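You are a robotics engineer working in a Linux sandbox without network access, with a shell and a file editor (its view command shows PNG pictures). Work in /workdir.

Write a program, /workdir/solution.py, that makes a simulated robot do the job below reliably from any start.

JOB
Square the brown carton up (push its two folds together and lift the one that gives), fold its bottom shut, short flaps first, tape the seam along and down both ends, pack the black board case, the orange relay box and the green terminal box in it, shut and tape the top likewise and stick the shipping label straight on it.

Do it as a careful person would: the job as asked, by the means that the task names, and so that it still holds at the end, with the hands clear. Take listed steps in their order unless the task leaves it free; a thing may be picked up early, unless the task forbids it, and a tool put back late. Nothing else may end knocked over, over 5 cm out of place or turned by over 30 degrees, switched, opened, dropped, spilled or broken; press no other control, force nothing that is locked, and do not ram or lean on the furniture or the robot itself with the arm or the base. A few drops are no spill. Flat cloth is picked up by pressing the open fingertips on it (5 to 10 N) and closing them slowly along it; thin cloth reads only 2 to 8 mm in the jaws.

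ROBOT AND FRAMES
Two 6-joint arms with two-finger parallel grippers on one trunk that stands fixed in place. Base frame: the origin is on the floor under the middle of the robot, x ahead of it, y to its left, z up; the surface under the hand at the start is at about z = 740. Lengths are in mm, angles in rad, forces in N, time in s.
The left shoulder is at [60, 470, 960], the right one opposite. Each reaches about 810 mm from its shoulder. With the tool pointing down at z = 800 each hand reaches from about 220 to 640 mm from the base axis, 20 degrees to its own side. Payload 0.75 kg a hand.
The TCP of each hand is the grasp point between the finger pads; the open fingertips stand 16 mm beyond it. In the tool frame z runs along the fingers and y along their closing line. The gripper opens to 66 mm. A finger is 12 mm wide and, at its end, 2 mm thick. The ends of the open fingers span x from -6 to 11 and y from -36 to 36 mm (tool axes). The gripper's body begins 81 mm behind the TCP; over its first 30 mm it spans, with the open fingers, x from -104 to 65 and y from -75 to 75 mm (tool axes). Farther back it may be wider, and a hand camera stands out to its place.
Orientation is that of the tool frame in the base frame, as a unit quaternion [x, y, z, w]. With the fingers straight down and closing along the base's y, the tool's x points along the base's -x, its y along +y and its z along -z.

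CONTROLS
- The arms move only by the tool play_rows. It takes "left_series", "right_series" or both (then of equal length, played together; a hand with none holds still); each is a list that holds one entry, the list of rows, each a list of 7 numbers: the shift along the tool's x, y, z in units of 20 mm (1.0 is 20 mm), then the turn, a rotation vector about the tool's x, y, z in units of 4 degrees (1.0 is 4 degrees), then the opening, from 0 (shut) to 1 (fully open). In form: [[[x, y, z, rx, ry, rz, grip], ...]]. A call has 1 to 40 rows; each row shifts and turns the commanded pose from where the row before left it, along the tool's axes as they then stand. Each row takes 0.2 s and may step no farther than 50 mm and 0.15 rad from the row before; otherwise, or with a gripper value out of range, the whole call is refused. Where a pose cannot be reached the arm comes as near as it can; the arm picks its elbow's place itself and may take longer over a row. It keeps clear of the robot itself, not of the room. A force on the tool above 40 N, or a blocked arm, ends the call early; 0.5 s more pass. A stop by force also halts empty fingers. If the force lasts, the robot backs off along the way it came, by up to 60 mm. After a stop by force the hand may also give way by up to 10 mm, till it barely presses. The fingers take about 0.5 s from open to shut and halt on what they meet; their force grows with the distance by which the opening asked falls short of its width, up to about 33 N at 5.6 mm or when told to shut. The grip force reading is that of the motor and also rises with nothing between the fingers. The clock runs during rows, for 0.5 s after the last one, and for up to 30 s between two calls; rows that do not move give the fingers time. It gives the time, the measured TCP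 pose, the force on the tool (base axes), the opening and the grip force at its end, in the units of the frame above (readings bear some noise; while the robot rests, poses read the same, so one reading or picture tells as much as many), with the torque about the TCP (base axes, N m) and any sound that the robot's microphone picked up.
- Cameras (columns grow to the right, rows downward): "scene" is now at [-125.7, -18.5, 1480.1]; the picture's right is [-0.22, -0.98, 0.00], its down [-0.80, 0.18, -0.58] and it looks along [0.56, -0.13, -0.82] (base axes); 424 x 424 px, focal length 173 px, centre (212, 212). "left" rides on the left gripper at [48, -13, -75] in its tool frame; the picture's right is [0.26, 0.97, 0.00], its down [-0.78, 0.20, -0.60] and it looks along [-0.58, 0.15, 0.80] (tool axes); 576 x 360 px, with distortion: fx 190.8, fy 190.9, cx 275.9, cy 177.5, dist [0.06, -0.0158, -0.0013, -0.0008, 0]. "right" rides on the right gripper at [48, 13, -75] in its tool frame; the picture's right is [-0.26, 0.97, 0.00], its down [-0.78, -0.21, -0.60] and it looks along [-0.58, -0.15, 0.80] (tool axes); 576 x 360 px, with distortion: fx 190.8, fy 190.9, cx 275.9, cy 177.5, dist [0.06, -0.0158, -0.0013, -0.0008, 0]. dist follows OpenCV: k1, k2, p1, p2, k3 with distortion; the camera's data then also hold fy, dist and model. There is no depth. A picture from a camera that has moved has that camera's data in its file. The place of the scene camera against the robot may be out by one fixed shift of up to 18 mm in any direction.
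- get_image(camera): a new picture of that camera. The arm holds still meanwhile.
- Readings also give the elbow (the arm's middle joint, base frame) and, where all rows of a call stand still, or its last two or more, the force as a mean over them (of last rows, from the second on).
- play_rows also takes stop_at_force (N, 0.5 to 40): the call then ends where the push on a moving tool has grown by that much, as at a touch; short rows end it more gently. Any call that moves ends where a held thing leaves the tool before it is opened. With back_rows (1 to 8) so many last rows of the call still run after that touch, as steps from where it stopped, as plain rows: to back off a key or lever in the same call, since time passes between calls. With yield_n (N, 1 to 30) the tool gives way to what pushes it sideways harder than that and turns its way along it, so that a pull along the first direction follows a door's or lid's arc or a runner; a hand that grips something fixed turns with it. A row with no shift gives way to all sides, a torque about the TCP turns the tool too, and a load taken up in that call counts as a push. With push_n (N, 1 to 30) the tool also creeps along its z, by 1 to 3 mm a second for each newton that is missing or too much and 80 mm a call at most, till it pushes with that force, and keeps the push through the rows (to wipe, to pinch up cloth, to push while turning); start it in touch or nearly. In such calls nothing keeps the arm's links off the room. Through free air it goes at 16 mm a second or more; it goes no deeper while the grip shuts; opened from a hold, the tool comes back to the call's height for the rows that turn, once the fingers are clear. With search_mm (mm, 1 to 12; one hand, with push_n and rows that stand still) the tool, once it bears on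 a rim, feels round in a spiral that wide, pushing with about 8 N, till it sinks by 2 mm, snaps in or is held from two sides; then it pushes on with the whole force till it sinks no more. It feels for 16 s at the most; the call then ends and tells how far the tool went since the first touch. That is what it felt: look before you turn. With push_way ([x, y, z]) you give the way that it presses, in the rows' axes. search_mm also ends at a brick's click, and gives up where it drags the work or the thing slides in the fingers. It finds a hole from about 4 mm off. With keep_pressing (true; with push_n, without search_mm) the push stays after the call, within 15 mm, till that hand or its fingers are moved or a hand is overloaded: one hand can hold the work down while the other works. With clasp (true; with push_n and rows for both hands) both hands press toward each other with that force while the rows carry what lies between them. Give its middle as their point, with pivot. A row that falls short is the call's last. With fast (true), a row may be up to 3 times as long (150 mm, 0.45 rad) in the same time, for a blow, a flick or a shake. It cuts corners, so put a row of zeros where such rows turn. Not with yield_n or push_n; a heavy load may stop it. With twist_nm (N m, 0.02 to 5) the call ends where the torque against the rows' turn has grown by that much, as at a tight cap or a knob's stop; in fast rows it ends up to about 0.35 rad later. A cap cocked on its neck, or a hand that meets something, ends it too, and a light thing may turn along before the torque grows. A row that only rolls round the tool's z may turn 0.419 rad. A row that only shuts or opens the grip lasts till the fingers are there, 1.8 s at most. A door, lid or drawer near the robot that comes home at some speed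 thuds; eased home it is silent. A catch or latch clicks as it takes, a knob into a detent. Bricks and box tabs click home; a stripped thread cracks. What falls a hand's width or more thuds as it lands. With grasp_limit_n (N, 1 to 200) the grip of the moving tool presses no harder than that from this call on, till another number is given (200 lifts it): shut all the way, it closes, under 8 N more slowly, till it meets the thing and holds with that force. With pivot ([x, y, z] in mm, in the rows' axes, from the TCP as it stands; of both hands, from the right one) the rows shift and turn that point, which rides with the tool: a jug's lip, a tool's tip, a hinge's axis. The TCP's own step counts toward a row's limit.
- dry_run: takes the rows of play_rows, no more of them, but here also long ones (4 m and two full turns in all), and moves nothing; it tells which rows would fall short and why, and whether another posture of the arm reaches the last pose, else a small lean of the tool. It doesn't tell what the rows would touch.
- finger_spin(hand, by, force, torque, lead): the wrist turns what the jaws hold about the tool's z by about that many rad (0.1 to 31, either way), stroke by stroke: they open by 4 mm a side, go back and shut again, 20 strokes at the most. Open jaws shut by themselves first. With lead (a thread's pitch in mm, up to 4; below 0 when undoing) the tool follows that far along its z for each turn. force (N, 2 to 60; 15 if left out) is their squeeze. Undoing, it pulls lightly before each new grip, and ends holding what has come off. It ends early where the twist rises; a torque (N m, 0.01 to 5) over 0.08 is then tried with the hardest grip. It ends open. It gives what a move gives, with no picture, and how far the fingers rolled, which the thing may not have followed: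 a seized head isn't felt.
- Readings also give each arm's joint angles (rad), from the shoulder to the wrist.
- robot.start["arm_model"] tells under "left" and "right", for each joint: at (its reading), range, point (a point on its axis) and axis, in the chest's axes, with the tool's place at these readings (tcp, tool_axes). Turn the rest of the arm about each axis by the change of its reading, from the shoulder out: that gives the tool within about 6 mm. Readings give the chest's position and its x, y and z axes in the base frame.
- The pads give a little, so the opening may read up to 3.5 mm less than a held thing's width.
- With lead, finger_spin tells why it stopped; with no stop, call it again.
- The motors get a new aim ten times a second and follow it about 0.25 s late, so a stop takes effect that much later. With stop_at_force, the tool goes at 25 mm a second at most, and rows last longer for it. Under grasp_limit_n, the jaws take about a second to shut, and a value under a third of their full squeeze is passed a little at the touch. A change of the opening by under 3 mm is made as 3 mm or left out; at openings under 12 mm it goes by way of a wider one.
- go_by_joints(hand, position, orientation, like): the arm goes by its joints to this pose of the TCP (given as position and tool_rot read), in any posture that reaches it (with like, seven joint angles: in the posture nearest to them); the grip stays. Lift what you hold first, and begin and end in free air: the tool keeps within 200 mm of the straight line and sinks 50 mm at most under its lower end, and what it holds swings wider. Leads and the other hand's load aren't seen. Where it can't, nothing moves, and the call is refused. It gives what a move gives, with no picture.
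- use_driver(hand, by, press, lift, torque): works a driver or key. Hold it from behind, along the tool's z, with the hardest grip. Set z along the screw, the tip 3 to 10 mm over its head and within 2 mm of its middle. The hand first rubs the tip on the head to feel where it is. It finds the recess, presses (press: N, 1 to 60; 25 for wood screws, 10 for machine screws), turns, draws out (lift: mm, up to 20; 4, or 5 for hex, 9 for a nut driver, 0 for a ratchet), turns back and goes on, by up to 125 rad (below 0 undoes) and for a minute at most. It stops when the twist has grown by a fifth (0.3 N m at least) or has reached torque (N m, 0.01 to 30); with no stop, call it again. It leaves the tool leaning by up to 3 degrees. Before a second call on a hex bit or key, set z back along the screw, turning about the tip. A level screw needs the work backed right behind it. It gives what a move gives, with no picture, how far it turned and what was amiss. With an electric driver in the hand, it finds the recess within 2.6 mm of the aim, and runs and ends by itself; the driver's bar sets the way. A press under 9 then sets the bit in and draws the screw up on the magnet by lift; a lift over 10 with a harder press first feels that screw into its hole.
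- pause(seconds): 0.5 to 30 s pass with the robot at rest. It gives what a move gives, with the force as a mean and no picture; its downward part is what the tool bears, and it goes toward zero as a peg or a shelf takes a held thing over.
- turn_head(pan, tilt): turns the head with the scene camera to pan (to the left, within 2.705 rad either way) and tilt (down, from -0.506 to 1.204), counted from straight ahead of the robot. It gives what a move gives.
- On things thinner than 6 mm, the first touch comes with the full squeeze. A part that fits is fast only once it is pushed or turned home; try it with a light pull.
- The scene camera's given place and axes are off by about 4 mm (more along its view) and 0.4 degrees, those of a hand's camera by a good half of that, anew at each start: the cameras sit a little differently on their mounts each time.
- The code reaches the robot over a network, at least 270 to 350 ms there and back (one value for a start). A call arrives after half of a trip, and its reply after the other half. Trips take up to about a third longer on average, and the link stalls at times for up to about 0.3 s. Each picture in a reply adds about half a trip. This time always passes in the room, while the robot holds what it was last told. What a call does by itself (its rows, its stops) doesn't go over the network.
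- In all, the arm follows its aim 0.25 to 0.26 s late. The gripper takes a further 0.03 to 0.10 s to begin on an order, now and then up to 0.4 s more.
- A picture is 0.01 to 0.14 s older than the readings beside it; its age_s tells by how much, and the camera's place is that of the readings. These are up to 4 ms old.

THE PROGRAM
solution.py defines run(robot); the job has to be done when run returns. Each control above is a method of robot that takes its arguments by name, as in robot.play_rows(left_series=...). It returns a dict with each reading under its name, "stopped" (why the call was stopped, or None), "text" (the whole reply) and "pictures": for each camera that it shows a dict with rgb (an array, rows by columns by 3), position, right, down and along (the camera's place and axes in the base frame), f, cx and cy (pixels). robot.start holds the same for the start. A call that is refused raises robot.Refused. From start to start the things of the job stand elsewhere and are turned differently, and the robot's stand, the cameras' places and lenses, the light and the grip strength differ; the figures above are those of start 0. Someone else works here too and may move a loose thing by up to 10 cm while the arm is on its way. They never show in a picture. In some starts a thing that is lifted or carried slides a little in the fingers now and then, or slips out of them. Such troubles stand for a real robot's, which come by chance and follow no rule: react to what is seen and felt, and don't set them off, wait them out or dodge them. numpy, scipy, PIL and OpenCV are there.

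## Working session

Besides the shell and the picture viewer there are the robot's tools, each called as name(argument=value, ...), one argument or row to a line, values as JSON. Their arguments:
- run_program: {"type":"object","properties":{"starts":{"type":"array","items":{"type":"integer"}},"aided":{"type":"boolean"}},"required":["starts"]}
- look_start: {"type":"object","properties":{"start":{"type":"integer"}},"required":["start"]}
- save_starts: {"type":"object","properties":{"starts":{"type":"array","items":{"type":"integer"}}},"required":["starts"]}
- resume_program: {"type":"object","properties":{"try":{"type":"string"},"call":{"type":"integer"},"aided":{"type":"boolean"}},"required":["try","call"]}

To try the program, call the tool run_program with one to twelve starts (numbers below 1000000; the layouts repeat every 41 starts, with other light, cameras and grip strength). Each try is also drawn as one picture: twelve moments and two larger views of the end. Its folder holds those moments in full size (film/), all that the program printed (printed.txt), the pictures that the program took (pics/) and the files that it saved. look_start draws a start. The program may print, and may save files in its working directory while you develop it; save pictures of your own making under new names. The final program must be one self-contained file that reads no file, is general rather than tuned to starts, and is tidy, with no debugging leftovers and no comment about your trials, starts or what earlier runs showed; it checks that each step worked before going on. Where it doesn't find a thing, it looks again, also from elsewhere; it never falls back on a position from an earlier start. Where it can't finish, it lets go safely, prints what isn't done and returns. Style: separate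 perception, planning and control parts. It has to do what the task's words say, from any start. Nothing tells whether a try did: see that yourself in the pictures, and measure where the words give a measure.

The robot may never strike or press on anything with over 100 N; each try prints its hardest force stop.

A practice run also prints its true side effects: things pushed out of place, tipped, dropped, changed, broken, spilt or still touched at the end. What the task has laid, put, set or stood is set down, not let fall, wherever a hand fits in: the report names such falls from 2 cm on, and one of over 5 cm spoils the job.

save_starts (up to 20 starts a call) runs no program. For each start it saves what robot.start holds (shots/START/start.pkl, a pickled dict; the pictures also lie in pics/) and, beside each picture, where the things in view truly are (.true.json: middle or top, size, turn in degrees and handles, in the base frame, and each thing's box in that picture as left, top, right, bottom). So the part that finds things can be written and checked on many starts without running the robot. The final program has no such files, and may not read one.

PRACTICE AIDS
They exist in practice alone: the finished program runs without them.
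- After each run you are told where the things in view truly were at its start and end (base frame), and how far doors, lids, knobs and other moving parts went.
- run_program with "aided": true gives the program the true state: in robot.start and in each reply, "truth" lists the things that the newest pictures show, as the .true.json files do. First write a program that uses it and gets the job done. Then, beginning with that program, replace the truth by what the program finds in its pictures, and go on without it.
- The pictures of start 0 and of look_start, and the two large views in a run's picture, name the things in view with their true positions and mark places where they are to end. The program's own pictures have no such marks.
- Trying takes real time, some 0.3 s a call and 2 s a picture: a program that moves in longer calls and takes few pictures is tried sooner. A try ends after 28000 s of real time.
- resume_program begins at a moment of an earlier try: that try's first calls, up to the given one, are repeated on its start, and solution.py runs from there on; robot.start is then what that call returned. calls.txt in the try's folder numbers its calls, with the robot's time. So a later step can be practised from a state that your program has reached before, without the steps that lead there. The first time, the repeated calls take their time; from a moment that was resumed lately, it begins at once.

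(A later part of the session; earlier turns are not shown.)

```bash
cd /workdir && ./lg 59_8 183 300 | cut -c1-170
```

```text
01:33:02
== 059_start8
#183 scene
*183 carton bu (390 -177 -66) a84 (-7 -2 3 5) err(4 0 -5 -2) a84 f0.80
#184 L(323 497 1269) e(-1 0 1)0
#185 L(397 -14 966) e(-4 2 -7)1
#186 L(403 -18 976) e(2 -2 3)0
#187 L(401 -17 976) e(-0 -1 3)0
#188 L(402 -16 972) e(1 0 -1)0
#189 L(426 -64 967) e(2 2 -5)0 F(-11 15 -1) R(470 -187 977) e(-3 2 -7)1 F(-1 -6 2) g2.4 |carton (313 -207 864) y-64 t90 LB=36
#190 L(437 -87 948) e(2 3 -7)1 F(-10 14 2) R(471 -187 977) e(-2 1 -6)1 F(-12 -5 -2) g2.4 |carton (315 -214 864) y-64 t90 LB=68 Lw=87
#191 L(438 -92 927) e(3 -2 6)1 F(3 -3 12) R(470 -187 978) e(-3 2 -6)1 F(-8 -1 -0) g2.4 LB=90
#192 L(432 -96 927) e(-4 -6 6)1 F(-3 1 11) g3.2 |carton (320 -218 864) y-63 t90 LB=83
#193 R(471 -186 978) e(-2 2 -6)1
#194 R(487 -221 1015) e(-3 3 -0)1
#195 scene
*195 carton bu (388 -185 -63) a88 (-3 0 3 92) err(-2 0 0 -0) a87 f0.81
#196 R(488 -221 1015) e(-2 3 0)1
#197 R(467 -314 976) e(-2 -2 3)0
#198 R(468 -313 973) e(-0 -0 -1)0
#199 L(434 -95 927) e(-1 -5 6)1 F(-5 7 12) g2.8 R(444 -268 971) e(4 -3 -1)1 F(15 -3 0) RB=27
#200 L(429 -98 926) e(-6 -8 5)1 F(-1 -1 14) g2.8 R(424 -255 957) e(8 -7 2)2 F(15 -1 3) |carton (314 -216 864) y-64 t90 RB=51
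#201 L(431 -97 926) e(-5 -7 6)1 F(4 -7 14) g2.8 R(415 -247 927) e(4 2 6)1 F(2 0 14) RB=91
#202 L(423 -99 925) e(-6 -6 1)2 F(-1 0 11) g2.8 |carton (318 -213 864) y-64 t90 BB=35 LB=88 RB=101
#203 R(438 -305 984) e(-0 2 -1)0 RB=93
#204 scene
*204 carton bu (385 -182 -64) a88 (-2 90 37 92) err(-3 1 0 0) a87 f0.84
#205 R(303 -266 984) e(-1 -1 2)1 RB=89
#206 R(303 -266 981) e(-1 -0 -1)0
#207 R(306 -265 980) e(0 -0 -2)1
#208 L(421 -100 924) e(-8 -6 0)2 F(3 4 12) g2.8 R(351 -242 977) e(0 -3 -4)1 F(-12 -6 2) FB=32
#209 L(426 -97 925) e(-3 -3 1)1 F(1 4 11) g3.2 R(373 -231 960) e(2 -2 2)1 F(-10 -6 13) |carton (322 -212 864) y-64 t90 BT=5 FB=57 FT=-4
#210 L(435 -91 922) e(7 2 -2)2 F(2 0 8) g3.2 R(387 -225 957) e(9 1 26)4 F(-13 -8 36) |carton (333 -206 862) y-63 t90 BB=38 BT=14 FT=-13
!#211 L(437 -90 925) e(7 3 2)9 F(1 -1 0) g3.2 R(389 -227 958) e(12 -1 28)5 F(-2 -3 5) |carton (336 -208 863) y-63 t90 BT=1 FT=-8 Lw=89 stopped in row 3 (right hand): the 
! at play:1713 < move:1735 < perform:1902 < run:1906 < shut:2205
! Trouble: a move ended early: stopped in row 3 (right hand): the force on the tool passed its limit at 40 N (the readings are from after the stop); the commanded pose is
#212 R(397 -263 1002) e(-0 4 -1)1 FB=32 FT=-1
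#213 L(440 -90 934) e(3 -1 8)2 |carton (330 -211 864) y-64 t90 BB=19 RB=86
#214 L(398 -64 975) e(0 -5 16)2
#215 R(322 -497 1270) e(-2 -1 2)1
#216 J R(314 -497 1264) e(-10 -0 -4)2
#217 L(326 494 1278) e(2 -2 10)2 |black (450 26 753) y-53 t0 |carton (338 -175 864) y-74 t90
#218 J L(316 495 1263) e(-8 -1 -5)3
@4 fold its bottom shut (#218, 547 s, cpu 57)
#219 scene
*219 carton bu (409 -155 -72) a89 (-2 90 35 92) f0.61 s0.51 f0.60
#220 R(313 -497 1264) e(-3 -1 3)1
#221 R(440 -204 1003) e(1 -0 -0)0
#222 scene
*222 carton bu (411 -154 -75) a90 (-1 90 33 92) err(-1 1 0 -1) a89 f0.62 s0.50 f0.63
#223 R(441 -202 1005) e(1 -0 0)0
#224 R(459 -182 969) e(1 -1 -0)0 |black (454 30 753) y-49 t0 |carton (348 -169 864) y-73 t90
#225 R(458 -181 969) e(1 -1 -0)0 FB=28
#226 R(457 -181 969) e(-1 -0 -1)1
! at move:1740 < perform:1902 < bring_carton:2185 < shut:2202
! Trouble: the right fingers read 0 mm instead of 3 mm
#227 R(449 -229 1002) e(-1 2 1)1
#228 L(281 492 1308) e(0 0 -1)0
#229 R(324 -497 1267) e(-0 -0 -0)0
#230 L(323 497 1268) e(-1 0 0)0
@4 fold its bottom shut (#230, 577 s, cpu 60)
#231 scene
*231 carton bu (420 -145 -74) a90 (-0 90 31 92) f0.63 s0.50 f0.63
#232 R(323 -498 1268) e(-1 -1 0)1
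#233 R(455 -193 1007) e(1 -2 -1)0
#234 R(455 -191 1008) e(0 0 -0)1
#235 R(453 -190 1009) e(-1 1 1)1
#236 R(454 -191 1007) e(0 0 -0)0
#237 scene
*237 carton bu (420 -145 -73) a90 (0 90 29 92) err(-1 1 0 -0) a89 f0.65 s0.51 f0.62
#238 R(455 -191 1008) e(-1 -0 -1)1
#239 R(476 -172 981) e(4 -3 9)1 |black (458 33 753) y-45 t0 |carton (362 -168 864) y-71 t90 BB=16 BT=6
#240 R(468 -169 961) e(-3 1 -11)1 |black (461 37 753) y-42 t0 |carton (361 -159 864) y-71 t90 BT=2
#241 R(469 -168 975) e(-3 2 3)0
#242 R(472 -170 971) e(1 -0 -1)0
#243 R(474 -170 971) e(2 -0 -1)0
! at move:1740 < perform:1902 < bring_carton:2185 < shut:2202
! Trouble: the right fingers read 0 mm instead of 3 mm
#244 R(468 -221 1004) e(1 -1 -1)0
#245 L(286 492 1312) e(-0 -0 -1)1
#246 R(325 -497 1268) e(1 -0 -0)0
#247 L(323 496 1269) e(-1 -0 2)0
@4 fold its bottom shut (#247, 613 s, cpu 62)
#248 scene
*248 carton bu (431 -134 -72) a89 (1 90 27 92) f0.62 s0.49 f0.62
#249 R(323 -498 1269) e(-1 -2 1)0
#250 R(473 -178 1010) e(1 -1 -0)0
#251 scene
*251 carton bu (431 -134 -72) a89 (1 90 25 92) err(-2 2 0 -0) a89 f0.65 s0.51 f0.62
#252 R(475 -178 1012) e(-1 -1 -0)0
#253 R(488 -158 974) e(-0 -2 -1)0
#254 R(488 -156 973) e(-0 0 -1)0
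#255 R(489 -156 974) e(1 0 -0)1 g2.4 BB=23 LB=84
#256 scene
*256 carton bu (432 -135 -72) a89 (2 90 25 92) err(-0 1 -1 -1) a90 f0.71
#257 R(444 -193 976) e(1 1 2)0 g2.4 |black (466 43 753) y-35 t0 |carton (320 -213 864) y-64 t88
#258 scene
*258 carton bu (392 -178 -65) a90 (9 90 28 92) err(3 1 -2 -1) a90 f0.89
#259 L(323 496 1268) e(-1 -0 1)0
#260 L(398 -11 976) e(1 -0 3)0
#261 L(396 -10 969) e(-1 0 -4)1
#262 L(397 -10 976) e(-0 0 3)0
#263 L(397 -9 971) e(0 1 -2)1
#264 L(422 -56 966) e(1 5 -6)2 F(-15 24 2) R(454 -209 971) e(11 -15 -3)2 F(0 -11 5) g2.4 |carton (328 -224 864) y-67 t90
#265 L(424 -86 940) e(-8 -2 -15)2 F(-9 11 0) R(442 -190 972) e(-1 4 -3)0 F(-4 -2 4) g2.4 |carton (316 -210 864) y-64 t90
#266 L(427 -89 922) e(-5 -5 2)1 F(3 -5 12) R(442 -191 972) e(-1 3 -3)0 F(-4 2 3) g2.4 LB=94
#267 L(424 -92 925) e(-8 -8 4)5 F(2 -7 14) g7.6 |carton (305 -204 864) y-69 t90 BB=13 BT=-2 FB=25 RB=82
#268 R(445 -193 972) e(2 1 -2)0 |carton (308 -204 866) y-68 t91 BB=9 LB=88
#269 R(449 -234 1004) e(1 1 2)0 |carton (317 -207 868) y-65 t91 BB=5
#270 scene
*270 carton bu (386 -178 -65) a89 (10 90 2 92) err(-2 -1 -2 0) a88 f0.75
#271 R(448 -234 1005) e(0 1 3)0
#272 R(462 -309 973) e(0 -0 -1)0
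#273 L(432 -88 925) e(1 -4 5)2 F(-4 6 11) g2.8 R(430 -251 970) e(-5 9 -2)2 F(13 2 -1)
#274 L(433 -88 926) e(1 -3 5)2 F(2 -1 14) g2.8 R(408 -240 951) e(-2 2 -4)1 F(11 2 -2)
#275 L(432 -88 926) e(0 -4 5)2 F(4 -6 15) g2.8 R(406 -244 919) e(0 -1 -2)0 F(2 1 7) |carton (317 -207 864) y-66 t90 RB=100
#276 L(423 -91 922) e(-3 -4 1)2 F(1 -3 12) g3.6 BB=36 BT=2
#277 R(431 -301 983) e(-0 0 -2)0 RB=93
#278 scene
*278 carton bu (387 -174 -64) a88 (19 90 37 92) err(-2 1 0 0) a87 f0.86
#279 R(310 -258 981) e(2 -0 -1)0 RB=88
#280 R(307 -258 982) e(-1 -1 -0)0
#281 R(307 -258 982) e(-1 -1 -0)0
#282 L(409 -99 923) e(-17 -12 2)2 F(2 1 12) g3.6 R(354 -235 980) e(1 -4 -1)1 F(-9 -4 0) |carton (305 -213 863) y-64 t90 BT=-6 FB=42 FT=8
#283 L(418 -94 923) e(-9 -7 1)1 F(0 3 11) g3.6 R(377 -224 963) e(4 -3 5)1 F(-8 -7 10) |carton (314 -209 864) y-64 t90 BT=1 FB=61 FT=1
#284 L(426 -90 922) e(0 -3 0)4 F(1 3 8) g4.0 R(390 -218 960) e(10 1 29)4 F(-13 -9 33) |carton (323 -205 863) y-64 t90 BB=40 BT=8 FT=-7
#285 L(420 -93 925) e(-7 -7 3)1 g3.2 R(384 -221 932) e(5 -3 1)1 F(4 -1 16) |carton (313 -209 864) y-65 t90 BB=29 BT=-0 FB=90 FT=2
#286 L(429 -88 929) e(2 -2 6)1 BB=20 LB=92
#287 L(381 -43 967) e(1 -1 -1)0
#288 scene
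*288 carton bu (381 -176 -64) a89 (90 90 21 92) err(-0 1 0 -1) a88 f0.91
#289 L(380 -44 969) e(1 -1 1)0
#290 L(390 -106 1027) e(-0 1 -1)0
#291 L(391 -108 1032) e(1 -1 3)1
#292 L(391 -107 1030) e(-0 -1 1)0
#293 L(390 -107 989) e(-1 -0 0)0
#294 L(350 -125 959) e(-8 -3 -6)1 F(5 -0 9) R(382 -220 931) e(2 -1 0)1 F(-0 -1 16) BB=60
#295 L(343 -128 930) e(-13 -5 -0)1 F(-4 3 16) R(383 -220 931) e(3 -1 -0)0 F(-1 -1 12) BB=90
#296 L(343 -129 931) e(-13 -6 -0)1 F(-4 6 27) R(383 -220 931) e(3 -1 -0)0 F(6 1 7)
#297 R(395 -275 1000) e(-1 -0 0)0
#298 scene
*298 carton bu (381 -176 -64) a89 (90 90 90 92) err(-0 1 0 -1) a88 f0.96
@5 tape its bottom (#298, 724 s, cpu 66)
#299 scene
*299 thing tape(463 -638 -10) s0.91 f0.93
#300 scene
*300 thing tape(463 -638 -10) s0.91 f0.93
```

```bash
cd /workdir && ./lg 59_8 308 386 | cut -c1-150 | grep -v '^#[0-9]* \(scene\|left\|right\)$'
```

```text
01:34:48
== 059_start8
#308 R(405 -648 770) e(-0 -0 -0)0
#309 R(405 -645 762) e(-1 1 -0)0
#310 R(406 -645 762) e(-0 0 -0)0 g21.6 |gun (468 -638 772) y-10 t6
#311 R(398 -685 788) e(-1 0 -1)1 F(-7 9 1) g21.6
#312 R(536 -474 1009) e(-1 5 8)3 F(-8 4 0) g21.6
#313 R(537 -479 1003) e(1 -0 2)1 F(-7 4 0) g21.6
*314 carton bu (382 -176 -64) a88 (90 90 90 90) err(-3 1 0 -0) a88 f0.96
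*317 gun_grip (-1 0 2)(-1 -2 -0) f0.67
#318 R(526 -453 998) e(1 -0 -1)1 F(9 -3 -12) g21.6
#319 R(525 -452 997) e(-0 1 -2)0 F(7 -2 -12) g21.6
#320 R(526 -453 1001) e(-0 0 3)1 F(10 -4 -10) g21.6
#321 R(525 -452 999) e(-1 1 1)0 F(0 -0 -0) g21.6
!#322 L(349 -127 930) e(-7 -4 -0)1 F(-6 9 26) R(519 -440 994) e(-1 1 -2)2 F(7 -7 -8) g22.0 |carton (317 -208 864) y-64 t90 FT=-2 heard: rip
!#323 L(349 -127 930) e(-7 -4 -0)1 F(-7 9 25) R(520 -439 972) e(0 2 -0)3 F(4 -6 1) g22.0 heard: rip
#324 L(349 -127 930) e(-7 -4 -0)1 F(-6 10 26) R(519 -438 943) e(-1 2 -2)3 F(3 -7 1) g22.0
#325 L(348 -128 930) e(-8 -4 -1)1 F(-6 8 26) R(474 -346 1116) e(14 -26 -8)7 F(12 1 -5) g21.6
#326 L(348 -128 930) e(-8 -4 -1)1 F(-5 8 26) R(462 -322 1123) e(1 -2 -1)2 F(10 1 -7) g21.6
*329 gun_grip (0 -1 2)(-3 -7 -2) f0.60
#330 L(348 -128 930) e(-8 -5 -0)1 F(-5 8 26) R(460 -320 1123) e(0 -1 -3)1 F(3 0 -11) g21.6
!#331 L(348 -128 930) e(-8 -5 -0)1 F(-5 6 26) R(461 -321 1112) e(1 -2 -2)4 F(-0 0 8) g21.6 heard: snap, rip
!#332 L(348 -128 930) e(-8 -5 -0)1 F(-6 7 26) R(462 -322 1102) e(-0 3 -5)3 F(2 1 6) g21.6 heard: rip
!#333 L(349 -127 930) e(-7 -4 -0)1 F(-4 6 27) R(422 -241 1103) e(1 -2 -4)2 F(-2 -8 2) g21.6 heard: rip, rip
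#334 L(331 -76 984) e(-3 -1 0)0 |carton (313 -201 864) y-65 t90
*335 carton bu (380 -170 -65) a88 (90 90 90 90) err(-3 1 0 -0) a88 f0.94
#336 L(332 -75 983) e(-2 0 -0)0
#337 L(395 -49 959) e(-2 -0 -0)0
#338 L(398 -48 957) e(0 -0 -2)1
#339 L(400 -47 962) e(2 1 3)1
#340 L(398 -48 957) e(-0 0 -2)1
!#341 L(397 -50 928) e(-0 -1 -1)1 heard: rip
#342 L(397 -51 928) e(-0 -2 -1)1 F(-9 7 20)
!#343 L(393 -55 928) e(-5 -7 -1)1 F(-4 3 19) R(383 -153 1104) e(6 -5 -2)1 F(0 -10 2) g21.6 |carton (252 -138 859) y-93 t88 heard: rip, rip
#344 L(393 -55 927) e(-5 -7 -1)1 F(-3 4 21) R(282 49 1095) e(23 -52 70)20 F(0 -11 -0) g21.6
#345 L(393 -55 927) e(-5 -7 -1)1 F(-4 2 20) R(257 102 1039) e(-2 1 14)2 F(0 -12 4) g21.6
*348 gun_grip (-3 -1 5)(-0 1 -2) f0.67
#349 R(255 98 1037) e(-3 1 13)2 F(-1 14 -3) g22.0
#350 R(256 98 1024) e(-1 1 0)3 F(-1 0 7) g22.8
#351 R(258 97 1020) e(-0 -0 -3)2 F(0 -5 4) g22.8
#352 R(261 95 1025) e(3 -2 2)1 F(0 1 -4) g23.2
#353 L(395 -53 927) e(-2 -5 -2)1 F(-0 -2 21) R(289 72 1022) e(25 -12 1)3 F(1 11 -1) g23.2
#354 L(395 -53 927) e(-2 -5 -2)1 F(-1 -1 21) R(290 72 994) e(27 -12 -3)5 F(-0 3 8) g24.8
!#355 L(395 -52 926) e(-3 -4 -3)1 F(-1 -1 20) R(290 72 966) e(27 -13 -4)7 F(-1 4 9) g26.8 heard: rip
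#356 L(395 -53 926) e(-3 -4 -3)1 F(-1 1 20) R(281 65 1011) e(10 -4 8)6 F(0 12 2) g27.2
! at move:1740 < perform:1902 < tape:2230
! Trouble: the right fingers read 27 mm instead of 22 mm
#357 R(276 64 1004) e(5 -5 0)4
#358 R(223 38 989) e(5 -4 -14)3 |gun (264 -9 994) y-54 t83
#359 L(411 -3 961) e(-1 -3 0)1 |gun (261 -10 994) y-55 t83 |carton (246 -138 859) y-93 t88
!#360 R(476 -511 1370) e(3 0 -1)0 |gun (475 -184 769) y44 t0 |carton (231 -130 858) y-93 t88 heard: rip, snap, thud
#361 J R(484 -513 1219) e(11 -1 -152)46
#362 R(325 -498 1267) e(1 -2 -1)0
#363 L(321 496 1267) e(-3 -1 -0)0
@5 tape its bottom (#363, 886 s, cpu 71)
*364 carton bu (306 -136 -94) a88 (90 90 90 90) f0.20 f0.20 s0.52 f0.90
#365 L(321 496 1267) e(-3 -1 -1)0
#366 L(308 -79 1016) e(-1 -1 0)0
#367 L(312 -79 1017) e(2 -1 1)1
#368 L(311 -77 1016) e(1 1 -0)0
#369 L(308 -77 1015) e(-1 1 -0)0
*370 carton bu (306 -136 -94) a88 (90 90 90 90) err(-1 0 3 -1) a88 f0.92
#371 L(308 -77 1017) e(-2 1 2)0
#372 L(306 -77 934) e(-4 2 -22)2 F(1 -2 4)
#373 L(310 -80 928) e(-1 -2 -2)2 F(-1 2 26) |carton (235 -135 858) y-92 t88
*374 thing tape NO s0.33 s0.39 s0.39 s0.48 4s
*375 thing tape NO s0.33 s0.39 s0.39 s0.47 4s
#376 R(322 -498 1270) e(-2 -2 2)1
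#377 R(440 -130 1008) e(-1 -0 1)0
#378 right BT=3
*378 thing tape(523 -125 -156) err(48 59 160) s0.19 s0.83 f0.60
*379 thing tape(523 -125 -156) err(48 59 160) NO s0.38 s0.33 s0.38 s0.38 s0.46 4s
#380 R(325 -497 1268) e(1 -0 1)0
*381 thing tape(523 -125 -156) err(48 59 160) NO s0.39 s0.33 s0.39 s0.39 s0.47 5s
#382 R(324 -496 1267) e(0 0 -0)0
#383 R(440 -129 1007) e(-1 -0 -0)0
*384 thing tape(524 -127 -160) err(49 57 156) s0.83 f0.57
! Trouble: the right arm cannot reach all the way
#385 R(460 -156 1057) e(-1 1 -0)0
#386 R(325 -496 1267) e(1 0 -1)0
```

```bash
cd /workdir && ./lg 59_0 70 92 | cut -c1-150| grep -v '^#[0-9]* \(scene\|left\|right\)$'; ./lg 59_0 156 166 | cut -c1-150| grep -v '^#[0-9]* \(scene\|left\|right\)$';  ./lg 59_0 228 306 | cut -c1-150 | grep -v '^#[0-9]* \(scene\|left\|right\)$'
```

```text
01:34:48
== 059_start0
*70 thing green(488 37 93) err(-1 1 1) s0.74 s0.50 s0.74 s0.50 s0.45 f0.43
*71 thing orange(395 33 24) err(-1 2 0) s0.73 s0.57 s0.73 s0.40 s0.59 f0.16
#72 L(321 496 1268) e(-3 -0 0)0
#73 L(387 29 829) e(-0 -0 -0)0
*74 closely orange(394 32 24) err(-2 1 -0) f0.97
#75 L(387 29 829) e(1 1 1)0
#76 L(388 29 793) e(1 0 1)0
#77 L(386 30 764) e(-1 1 -0)0
#78 L(387 28 764) e(0 0 0)0 g49.4
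#79 L(386 29 812) e(-1 1 -1)0 F(2 -2 -8) g49.4 |orange (395 31 807) y23 t0
!#80 L(389 45 841) e(-27 -72 28)115 F(1 -0 -0) |orange (392 35 757) y49 t0 stopped in row 8 (left hand): the held thing left the tool; the comman
! Trouble: a move ended early: stopped in row 8 (left hand): the held thing left the tool; the commanded pose is now the measured one
#81 L(372 35 909) e(2 -2 11)1
#82 R(287 -494 1313) e(2 -1 -1)1
#83 L(320 502 1268) e(-4 5 1)1
#84 J L(314 495 1260) e(-10 -2 -8)3
#85 R(325 -498 1267) e(1 -1 -1)1
*86 thing orange(392 37 49) err(0 2 0) s0.58 s0.77 s0.40 s0.59 f0.06
#87 L(313 495 1260) e(-3 -1 -1)0
#88 L(396 42 831) e(-0 0 1)0 |orange (397 41 757) y49 t0
#89 left |orange (424 80 757) y49 t0
*89 closely orange(392 37 49) err(-32 -43 0) NO f0.19
*90 thing orange(420 80 52) err(-4 0 3) s0.74 s0.74 s0.74 s0.41 s0.58 f0.16
! Trouble: the orange relay box is out of the left hand's reach
#91 L(405 53 887) e(-1 0 -1)0
#92 R(288 -493 1313) e(2 -1 -1)0
01:34:48
== 059_start0
#156 R(329 -258 981) e(1 2 -0)0 RB=88
#157 R(327 -259 982) e(-0 1 -0)0
#158 R(329 -258 982) e(-1 0 -0)0
#159 L(467 -110 919) e(-5 -4 1)3 F(10 -8 2) g7.2 R(379 -242 979) e(0 -2 -2)0 F(-12 -6 3) FB=31
#160 L(467 -109 918) e(-6 -4 -1)3 F(2 0 1) g7.2 R(401 -236 958) e(2 -2 -1)0 F(-8 -2 4) FB=61
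#161 L(474 -104 918) e(1 2 -1)1 F(-2 10 -1) g7.6 R(414 -230 954) e(7 1 24)3 F(-13 -7 30) |carton (356 -209 863) y-71 t90 BT=5 FB=65 FT=-8
#162 L(470 -108 920) e(-3 -3 1)1 g5.6 R(412 -233 931) e(4 -2 -0)1 F(4 1 14) |carton (348 -212 864) y-73 t90 BB=26 BT=1 FB=90 FT=1
#163 L(478 -105 924) e(5 0 5)0 BB=16
#164 L(433 -58 967) e(2 -2 1)0 LB=90
*165 carton bu (423 -189 -72) a88 (90 90 20 92) err(2 2 0 0) a88 f0.97
! at approach:1894 < run:1905 < shut:2206
! Trouble: the left arm cannot reach all the way
#166 R(411 -269 976) e(-1 1 -1)0 |carton (356 -236 864) y-69 t90 FB=50
01:34:48
== 059_start0
*228 thing tape(546 -587 12) s0.80 f0.64
#229 R(406 -280 1002) e(-1 -0 3)0
#230 R(495 -613 829) e(-0 2 -1)0
#231 R(498 -616 833) e(2 -1 3)1
#232 R(494 -617 828) e(-2 -2 -2)1
#233 R(497 -614 830) e(2 1 0)0
#234 right |black (615 -990 746) y-90 t90
*234 closely tape(545 -583 12) err(-0 1 -0) f0.70
#235 R(493 -610 830) e(-1 0 -0)0
#236 R(493 -609 767) e(-1 2 -1)0
#237 R(494 -611 767) e(-0 0 -1)1
#238 R(498 -612 763) e(4 -1 3)1
#239 R(498 -612 763) e(4 -1 3)1 g21.6
#240 R(446 -663 762) e(3 4 2)2 F(10 -4 -6) g21.6 |gun (500 -656 769) y-8 t0
#241 R(443 -668 762) e(-0 -0 2)0
#242 R(442 -667 830) e(-1 -0 -0)0
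#243 R(326 -496 1267) e(2 1 -0)1
*244 thing tape(500 -659 -9) s0.91 f0.67
#245 R(484 -512 1216) e(0 1 -0)1
#246 J R(475 -509 1370) e(-9 4 154)45
#247 R(442 -677 831) e(0 1 1)0
*248 closely tape(497 -655 -8) err(-2 1 -0) f0.65
#249 R(438 -675 830) e(-0 -0 0)1
#250 R(439 -666 768) e(-1 -1 -1)0
#251 R(439 -665 761) e(-1 -1 0)0
#252 R(440 -664 761) e(-1 -0 -0)0 g21.8
#253 R(434 -703 788) e(-1 1 -1)1 F(-8 10 2) g21.6
#254 R(525 -480 1015) e(-3 6 15)6 F(-7 3 -1) g21.6
#255 R(528 -486 1002) e(-0 0 2)1 F(-6 4 -1) g21.6
*256 carton bu (365 -187 -66) a87 (90 90 90 90) err(-1 1 2 2) a87 f0.61 s0.38 f0.62
*259 gun_grip (1 0 2)(-3 -2 -0) f0.65
#260 R(497 -472 999) e(0 -1 -1)1 F(8 -5 -10) g21.6
#261 R(497 -471 1001) e(-0 1 1)0 F(7 -3 -9) g21.6
#262 L(386 -114 926) e(10 4 -4)2 F(-8 14 19) R(491 -459 999) e(-0 -0 1)3 F(5 -9 -4) g21.8
#263 L(386 -114 927) e(10 3 -3)2 F(-8 15 19) R(492 -458 974) e(-0 1 -0)3 F(4 -7 2) g22.0
#264 L(386 -114 927) e(10 3 -3)2 F(-6 14 20) R(491 -457 946) e(-1 2 -0)3 F(3 -7 2) g22.0
#265 L(386 -114 927) e(10 3 -3)2 F(2 0 21) R(449 -361 1119) e(12 -26 -7)7 F(11 0 -5) g21.8
#266 L(386 -114 927) e(10 3 -3)2 F(1 1 22) R(437 -336 1125) e(-0 -1 -1)1 F(5 0 -7) g21.8
*269 gun_grip (3 0 2)(-2 -3 -2) f0.69
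#270 L(386 -114 927) e(10 3 -3)2 F(2 -0 21) R(437 -334 1127) e(-0 1 -1)1 F(4 1 -11) g21.8
#271 L(386 -114 927) e(10 3 -3)2 F(2 0 21) R(439 -337 1113) e(1 -2 -3)4 F(1 -1 7) g21.6
#272 L(386 -114 927) e(10 4 -4)2 F(1 1 22) R(438 -334 1103) e(-2 6 -6)3 F(-0 1 3) g21.6
#273 L(387 -114 927) e(11 4 -3)2 F(-2 6 19) R(398 -248 1094) e(-4 6 -14)2 F(-6 -7 -5) g21.8 |carton (291 -208 860) y-71 t89
#274 L(363 -68 989) e(-1 -3 6)1 |carton (284 -207 857) y-71 t87 RB=86
*275 carton bu (360 -183 -70) a87 (90 90 90 90) err(4 1 3 1) a88 f0.69 s0.33 f0.42
#276 L(371 -62 992) e(7 3 9)1 g3.4 |carton (266 -206 861) y-72 t88 BB=5 FB=49
#277 L(411 -57 983) e(22 6 25)4 g7.6 |carton (275 -177 884) y-84 t99 BB=20 FB=44
#278 L(406 -58 981) e(16 6 22)4 g8.0 |carton (274 -174 880) y-86 t98 BB=26 FB=35 LB=86
!#279 L(407 -58 984) e(18 5 25)4 F(-2 3 3) g7.2 |carton (267 -173 888) y-88 t100 FB=31 stopped in row 3 (left hand): the force on the tool passed its 
! at play:1713 < settle:1749 < approach:1898 < run:1905 < tape:2227
! Trouble: a move ended early: stopped in row 3 (left hand): the force on the tool passed its limit at 40 N (the readings are from after the stop); th
#280 R(396 -248 1161) e(-5 6 -7)3 F(-0 3 -9) g21.6 |carton (233 -122 892) y-107 t101 BB=17
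#281 R(427 -668 837) e(-4 37 27)17 F(-5 9 -0) g21.6 |carton (228 -115 889) y-109 t100
#282 R(429 -703 806) e(-3 1 -4)3 F(-9 10 0) g21.6
#283 right BT=3
*285 gun_grip (3 0 0)(1 5 0) f0.61
#286 R(428 -701 806) e(-3 2 -3)3 F(-9 10 0) g21.6
#287 R(429 -702 787) e(-2 1 -3)1 F(-9 9 4) g21.6 FB=34
#288 R(434 -662 762) e(-3 1 -5)1 g21.6
#289 R(433 -661 761) e(-5 2 -6)1
#290 R(440 -670 831) e(-2 3 -5)1
#291 R(440 -671 891) e(-1 3 -6)1 |gun (495 -659 769) y-8 t0
#292 L(369 -72 962) e(-38 -13 -22)6 |carton (225 -93 845) y-117 t82
#293 L(385 -25 979) e(-38 -16 -34)7 |carton (222 -93 842) y-115 t80
#294 R(478 -510 1364) e(5 2 -7)1
#295 J R(484 -511 1213) e(11 1 -159)46
#296 R(324 -495 1267) e(0 1 -0)0
#297 L(322 499 1269) e(-2 3 1)2
#298 J L(313 496 1258) e(-11 -0 -9)3
@5 tape its bottom (#298, 736 s, cpu 49)
*299 carton bu (303 -134 -118) a91 (90 90 90 90) f0.20 f0.16 s0.53 f0.74
#300 L(313 497 1259) e(-3 1 -2)0
#301 L(332 -79 1016) e(0 0 1)0
*302 carton bu (303 -134 -118) a91 (90 90 90 90) err(13 -8 9 -3) a90 f0.72
#303 L(332 -79 1016) e(0 -1 0)0
#304 L(333 -77 939) e(1 2 -16)1 F(1 0 7) |carton (215 -99 831) y-109 t75
#305 L(329 -74 899) e(-3 5 -32)3 F(-2 1 7) |carton (201 -109 829) y-102 t75 BT=-0 LB=114
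! at check_pressing:2213 < tape:2220
! Trouble: the flaps do not lie flat
#306 R(286 -492 1314) e(-0 1 -0)0 FB=37
```

```bash
cd /workdir && ls && cat src/ORDER && wc -l src/*.py && cat mk && ls v && ls tries 2>/dev/null | tail -15
```

```text
__pycache__
cal
exp
lg
lgg
mk
pics
runs
shots
solution.py
src
src_old
start0
v
head geo carton things body vision see plan moves layout control eyes hands job
    31 src/body.py
    60 src/carton.py
   158 src/control.py
   159 src/dev.py
    87 src/eyes.py
   151 src/geo.py
    68 src/hands.py
    10 src/head.py
   379 src/job.py
   270 src/layout.py
   421 src/moves.py
   224 src/plan.py
   145 src/see.py
    55 src/things.py
   220 src/vision.py
  2438 total
#!/usr/bin/env python3
"""mk [RUN STEP [CALL]] [stop=N] [exp=file] | mk final"""
import sys,os,subprocess,time
os.chdir('/workdir'); a=[x for x in sys.argv[1:] if '=' not in x]; k=dict(x.split('=') for x in sys.argv[1:] if '=' in x)
text='\n\n'.join(open('src/%s.py'%f).read() for f in open('src/ORDER').read().split())
if a!=['final']:
    text+='\n\n'+open('src/dev.py').read()+(open(k['exp']).read() if 'exp' in k else ''); args=''
    if a:
        g={}; exec(compile(text,'x','exec'),g); d=os.path.basename(g['run_dir'](a[0]))
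        n=[r[1] for r in g['records'](d) if r[0]=='step' and r[2]==int(a[1])][-1]
        args=',%r,%s,%s'%(d,a[1],a[2] if len(a)>2 else n); print('resume',d,'call',a[2] if len(a)>2 else n)
    text+='\ndef run(robot): dev_run(robot%s,stop=%s)\n'%(args,k.get('stop'))
open('solution.py','w').write(text); compile(text,'solution.py','exec'); print(time.strftime('%T'),len(text.split('\n')),'lines')
a.png
a1.py
a2.py
a3.py
a4.py
a5.py
a6.py
aud
audit.py
b.png
c2.py
c3.py
c4.py
c5.py
cal_016_start17.pkl
cal_016_start34.pkl
calls.py
cam.py
d1.py
dry.py
ed.py
fit0.py
fit1.py
kin_fit.py
lay.py
lay2.py
layouts.pkl
lib.py
mklay.py
mont.py
parts17.pkl
parts34.pkl
q1.py
q2.py
q3.py
q4.py
q5.py
show.py
t10.py
t11.py
t12.py
t13.py
t14.py
t15.py
t4.py
t5.py
t6.py
t7.py
t8.py
t9.py
top.py
track.py
track2.py
track3.py
truth.py
zoom.py
```

```bash
cd /workdir && cat src/head.py src/geo.py src/carton.py src/things.py
```

```text
import contextlib
import copy
import dataclasses
import functools
import itertools
import types

import cv2
import numpy as np
from scipy.spatial.transform import Rotation
# ---------------------------------------------------------------- geometry
X, Y, Z = np.eye(3)
HANDS = ("left", "right")


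def vec(*v):
    return np.array(v, float)


def unit(v):
    v = np.asarray(v, float)
    return v / np.linalg.norm(v)


def rot(axis, degrees):
    return Rotation.from_rotvec(unit(axis) * np.radians(degrees)).as_matrix()


def rotvec(R):
    return Rotation.from_matrix(R).as_rotvec()


def from_rotvec(v):
    return Rotation.from_rotvec(v).as_matrix()


def axes(z, x=None, y=None):
    """Right-handed axes with the given z, and x (or y) as near as can be to the one given."""
    z = unit(z)
    if x is not None:
        x = unit(x - z * (x @ z))
        y = np.cross(z, x)
    else:
        y = unit(y - z * (y @ z))
        x = np.cross(y, z)
    return np.column_stack([x, y, z])


class Pose:
    """A place and an orientation; a @ b chains two, a @ points carries points."""

    def __init__(self, p=(0, 0, 0), R=np.eye(3)):
        self.p, self.R = np.array(p, float), np.array(R, float)

    def __matmul__(self, other):
        if isinstance(other, Pose):
            return Pose(self.p + self.R @ other.p, self.R @ other.R)
        return np.asarray(other, float) @ self.R.T + self.p

    def inv(self):
        return Pose(-self.R.T @ self.p, self.R.T)

    def shifted(self, d):
        return Pose(self.p + d, self.R)

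    def backed(self, mm):
        return Pose(self.p - mm * self.R[:, 2], self.R)

    def turned(self, R, about):
        return Pose(about + R @ (self.p - about), R @ self.R)

    def toward(self, other, t):
        return Pose(self.p + t * (other.p - self.p), self.R @ from_rotvec(t * rotvec(self.R.T @ other.R)))

    def gap(self, other):
        """Distance (mm) and angle (degrees) to another pose."""
        return np.linalg.norm(other.p - self.p), np.degrees(np.linalg.norm(rotvec(self.R.T @ other.R)))


def wrap(degrees, period=360):
    return (degrees + period / 2) % period - period / 2


# ---------------------------------------------------------------- arm kinematics
SHOULDER = {"left": vec(60, 470, 960), "right": vec(60, -470, 960)}
SENSE = {"left": -1, "right": 1}
ELBOW_OFFSET, UPPER_ARM, FOREARM, HAND_LENGTH = 59.55, 300.0, 300.0, 199.7
JOINT_LOW = vec(-3.054, -1.815, 0.035, -3.054, -1.833, -3.054)
JOINT_HIGH = vec(3.054, 1.222, 3.107, 3.054, 2.199, 3.054)


def _rz(a):
    c, s = np.cos(a), np.sin(a)
    return np.array([[c, -s, 0], [s, c, 0], [0, 0, 1]])


def _ry(a):
    c, s = np.cos(a), np.sin(a)
    return np.array([[c, 0, s], [0, 1, 0], [-s, 0, c]])


def arm_chain(hand, q):
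    """Elbow, wrist and tool pose at the six joint angles q."""
    s = SENSE[hand]
    R = _rz(s * q[0]) @ _ry(q[1])
    elbow = SHOULDER[hand] + R @ vec(ELBOW_OFFSET, 0, UPPER_ARM)
    R = R @ _ry(q[2])
    wrist = elbow + FOREARM * R[:, 2]
    R = R @ _rz(s * q[3]) @ _ry(q[4]) @ _rz(s * q[5])
    return elbow, wrist, Pose(wrist + HAND_LENGTH * R[:, 2], R)


def tool_pose(hand, q):
    return arm_chain(hand, q)[2]


def joint_torques(hand, q, forces):
    """The torques (N m) that forces (last joint affected, point, vector) put on the joints."""
    s, shoulder = SENSE[hand], SHOULDER[hand]
    elbow, wrist, tool = arm_chain(hand, q)
    across, along = _rz(s * q[0])[:, 1], unit(wrist - elbow)
    pitch = from_rotvec(along * s * q[3]) @ across
    spins = np.array([s * Z, across, across, s * along, pitch, s * tool.R[:, 2]])
    points = np.array([shoulder, shoulder, elbow, wrist, wrist, wrist])
    return sum(1e-3 * (np.cross(at - points, force) * spins).sum(1) * (np.arange(6) <= last) for last, at, force in forces)


def weight_torques(hand, q):
    """The torques that the arm's own weight puts on its joints."""
    elbow, wrist, tool = arm_chain(hand, q)
    return joint_torques(hand, q, [(1, 0.33 * SHOULDER[hand] + 0.67 * elbow, -7.75 * Z),
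                                   (2, 0.38 * elbow + 0.62 * wrist, -7.16 * Z), (4, tool @ vec(-13, 0, -89), -8.44 * Z)])


def solve_arm(hand, pose, near=None):
    """Elbow-up joint angles for a tool pose, the wrist as near as can be to `near`; None if too far."""
    s = SENSE[hand]
    w = pose.p - HAND_LENGTH * pose.R[:, 2] - SHOULDER[hand]
    upper, bend = np.hypot(ELBOW_OFFSET, UPPER_ARM), np.arctan2(ELBOW_OFFSET, UPPER_ARM)
    c = (w @ w - upper ** 2 - FOREARM ** 2) / (2 * upper * FOREARM)
    if abs(c) > 1:
        return None
    knee = np.arccos(c)
    swing = np.arctan2(w[1], w[0])
    lift = np.arctan2(np.hypot(w[0], w[1]), w[2]) - np.arctan2(FOREARM * np.sin(knee), upper + FOREARM * c)
    M = (_rz(swing) @ _ry(lift + knee)).T @ pose.R
    a, b, g = np.arctan2(M[1, 2], M[0, 2]), np.arccos(np.clip(M[2, 2], -1, 1)), np.arctan2(M[2, 1], -M[2, 0])
    near = vec(0, 0, 0, 0, 1, 0) if near is None else near
    options = []
    for wrist in ((a, b, g), (a + np.pi, -b, g + np.pi)):
        q = vec(s * swing, lift - bend, knee + bend, s * wrist[0], wrist[1], s * wrist[2])
        q[[3, 5]] = near[[3, 5]] + wrap(q[[3, 5]] - near[[3, 5]], 2 * np.pi)
        options.append(q)
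    return min(options, key=lambda q: np.abs(q - near)[3:].sum())


def joint_room(q):
    """How far (rad) the nearest joint is from its end, or the elbow from being stretched."""
    if q is None:
        return -1.0
    return min((q - JOINT_LOW).min(), (JOINT_HIGH - q).min(), q[2] - 0.3)
# ---------------------------------------------------------------- models: the carton
BENCH = 740.0                                  # height of the bench top
LENGTH, WIDTH, HEIGHT, BOARD, FLAP = 220.0, 150.0, 96.0, 3.2, 76.0
SUNK = 3.6                                     # a short flap's crease lies that much below a long flap's
FRONT, RIGHT, BACK, LEFT = range(4)
LYING, BOTTOM_UP, UPRIGHT = 0.0, HEIGHT / 2 + FLAP, (HEIGHT + BOARD) / 2       # standing, its middle is that high
OPEN_FLAPS, SHUT_FLAPS = (0.0,) * 4, (90.0,) * 4
WALL_AXES = np.column_stack([-X, Z, Y])


def resting(x, y, turn):
    return Pose((x, y, BENCH), rot(Z, turn))


def place_of(pose):
    """x, y and turn of a pose."""
    return vec(*pose.p[:2], np.degrees(np.arctan2(pose.R[1, 0], pose.R[0, 0])))


@dataclasses.dataclass
class Carton:
    """The carton. Its pose lies in its middle: x to the right wall, y to the back wall, z to the upper flaps.

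    Lying, it rests on its front wall, whose middle is the place, and its bottom flaps are the upper ones.
    angle is that of the front left corner. A flap's angle is 0 when open and 90 when shut."""
    place: np.ndarray
    stance: float = LYING
    angle: float = 2.0
    upper: tuple = OPEN_FLAPS

    def __post_init__(self):
        self.pose = resting(*self.place) @ Pose(self.stance * Z)
        if self.stance == LYING:
            self.pose = self.pose @ Pose(BOARD * Z, rot(X, 90)) @ Pose(WIDTH / 2 * rot(Z, self.angle)[:, 0])
        self.top = self.pose @ Pose(UPRIGHT * Z)

    def but(self, **changes):
        return dataclasses.replace(self, **changes)

    def wall(self, side):
        """The middle of a wall: x along its creases, y to its upper flap, z inward."""
        middle = WIDTH / 2 * rot(Z, self.angle)[:, 0] if side in (FRONT, BACK) else LENGTH / 2 * X
        heading = 180 * (side // 2) + self.angle * (side % 2)
        return self.pose @ Pose(middle if side in (RIGHT, BACK) else -middle, rot(Z, heading) @ WALL_AXES) @ Pose(-BOARD / 2 * Z)

    def flap(self, side, fold, end=1):
        """The middle of the crease of an upper flap (end 1) or a lower one (-1), with the wall's axes folded along."""
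        return self.wall(side) @ Pose(end * (HEIGHT / 2 - SUNK * (side % 2)) * Y, rot(X, end * fold))

    def blocks(self):
        """The twelve panels: wall, upper flap and lower flap of each side."""
        blocks = []
        for side, span in enumerate((LENGTH, WIDTH) * 2):
            blocks.append((self.wall(side), vec(span / 2, HEIGHT / 2 - SUNK * (side % 2), BOARD / 2)))
            for end, fold in ((1, self.upper[side]), (-1, 90 * (self.stance == UPRIGHT))):
                blocks.append((self.flap(side, fold, end) @ Pose(end * FLAP / 2 * Y), vec(span / 2 - 3, FLAP / 2, BOARD / 2)))
        return blocks

    def painted(self):
        return {"card": self.blocks()}
# ---------------------------------------------------------------- models: the other things
def block(low, high):
    """A block is the pose of its middle and half its size."""
    low, high = np.array(low, float), np.array(high, float)
    return Pose((low + high) / 2), (high - low) / 2


def disc(x, y, radius, low, high, count):
    """Blocks that together make an upright cylinder."""
    half = vec(radius, radius * np.tan(np.pi / 2 / count), (high - low) / 2)
    return [(Pose((x, y, (low + high) / 2), rot(Z, 180 * k / count)), half) for k in range(count)]


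def placed(pose, blocks):
    return [(pose @ place, half) for place, half in blocks]


def lattice(*ranges):
    return np.array(list(itertools.product(*(np.linspace(*r) for r in ranges))))


def points_on(blocks, spacing=40):
    return np.vstack([pose @ lattice(*((-h, h, int(2 * h / spacing) + 2) for h in half)) for pose, half in blocks])


class Shape:
    """A rigid thing: a few blocks that hold it, and its blocks by their paint. Its origin lies on the bench when it rests."""

    def __init__(self, name, period, hull, **parts):
        self.name, self.period, self.hull, self.parts = name, period, hull, parts
        self.size = np.ptp(points_on(hull), axis=0)

    def painted(self, pose):
        return {paint: placed(pose, blocks) for paint, blocks in self.parts.items()}


def small_box(name, paint, *size):
    half = vec(*size) / 2
    body = [(Pose(half[2] * Z), half)]
    return Shape(name, 180, body, **{paint: body}, print=[(Pose(size[2] * Z), half * vec(0.86, 0.78, 0))])


BOXES = (small_box("black board case", "black", 120, 54, 26), small_box("orange relay box", "orange", 82, 50, 34),
         small_box("green terminal box", "green", 72, 46, 30))
LABEL = Shape("shipping label", 180, [block((-57, -38, 0), (57, 38, 0))], white=[block((-57, -38, 0), (57, 38, 0))])
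LABEL_ON_FEEDER = Pose((-27, 0, 74.5))         # x runs from the label's free end into the feeder
FEEDER = Shape("label feeder", 360, [block((-59, -60, 0), (59, 60, 75)), block((-86, -38, 70), (-59, 38, 75))],
               black=[block((-51, -59, 0), (56, 59, 72))], white=placed(LABEL_ON_FEEDER, LABEL.hull))
GUN = Shape("tape gun", 360, [block((-152, -28, 12), (-20, -5, 45)), block((-35, -45, 0), (93, 64, 56)),
                              block((93, -63, 0), (154, 10, 56))],
            steel=[block((-35, -36, 0), (110, -15, 3)), block((95, -63, 0), (154, -30, 3))],
            tape=disc(39.4, 10.6, 53, 4.5, 53.5, 12), hub=disc(39.4, 10.6, 35, 54, 55, 4), roller=disc(141, -50, 13, 4.5, 53.5, 2),
            blue=[(Pose((-85, -16.4, 28.5)), vec(65, 11, 16) - cut) for cut in ((1, 3, 0), (1, 0, 3))])
ROLLER = vec(141, -50, 29)                     # the middle of the gun's roller
GUN_GRIP = Pose((-55, -17, 20), axes(-Z, x=X))  # the tool's pose on the gun
```

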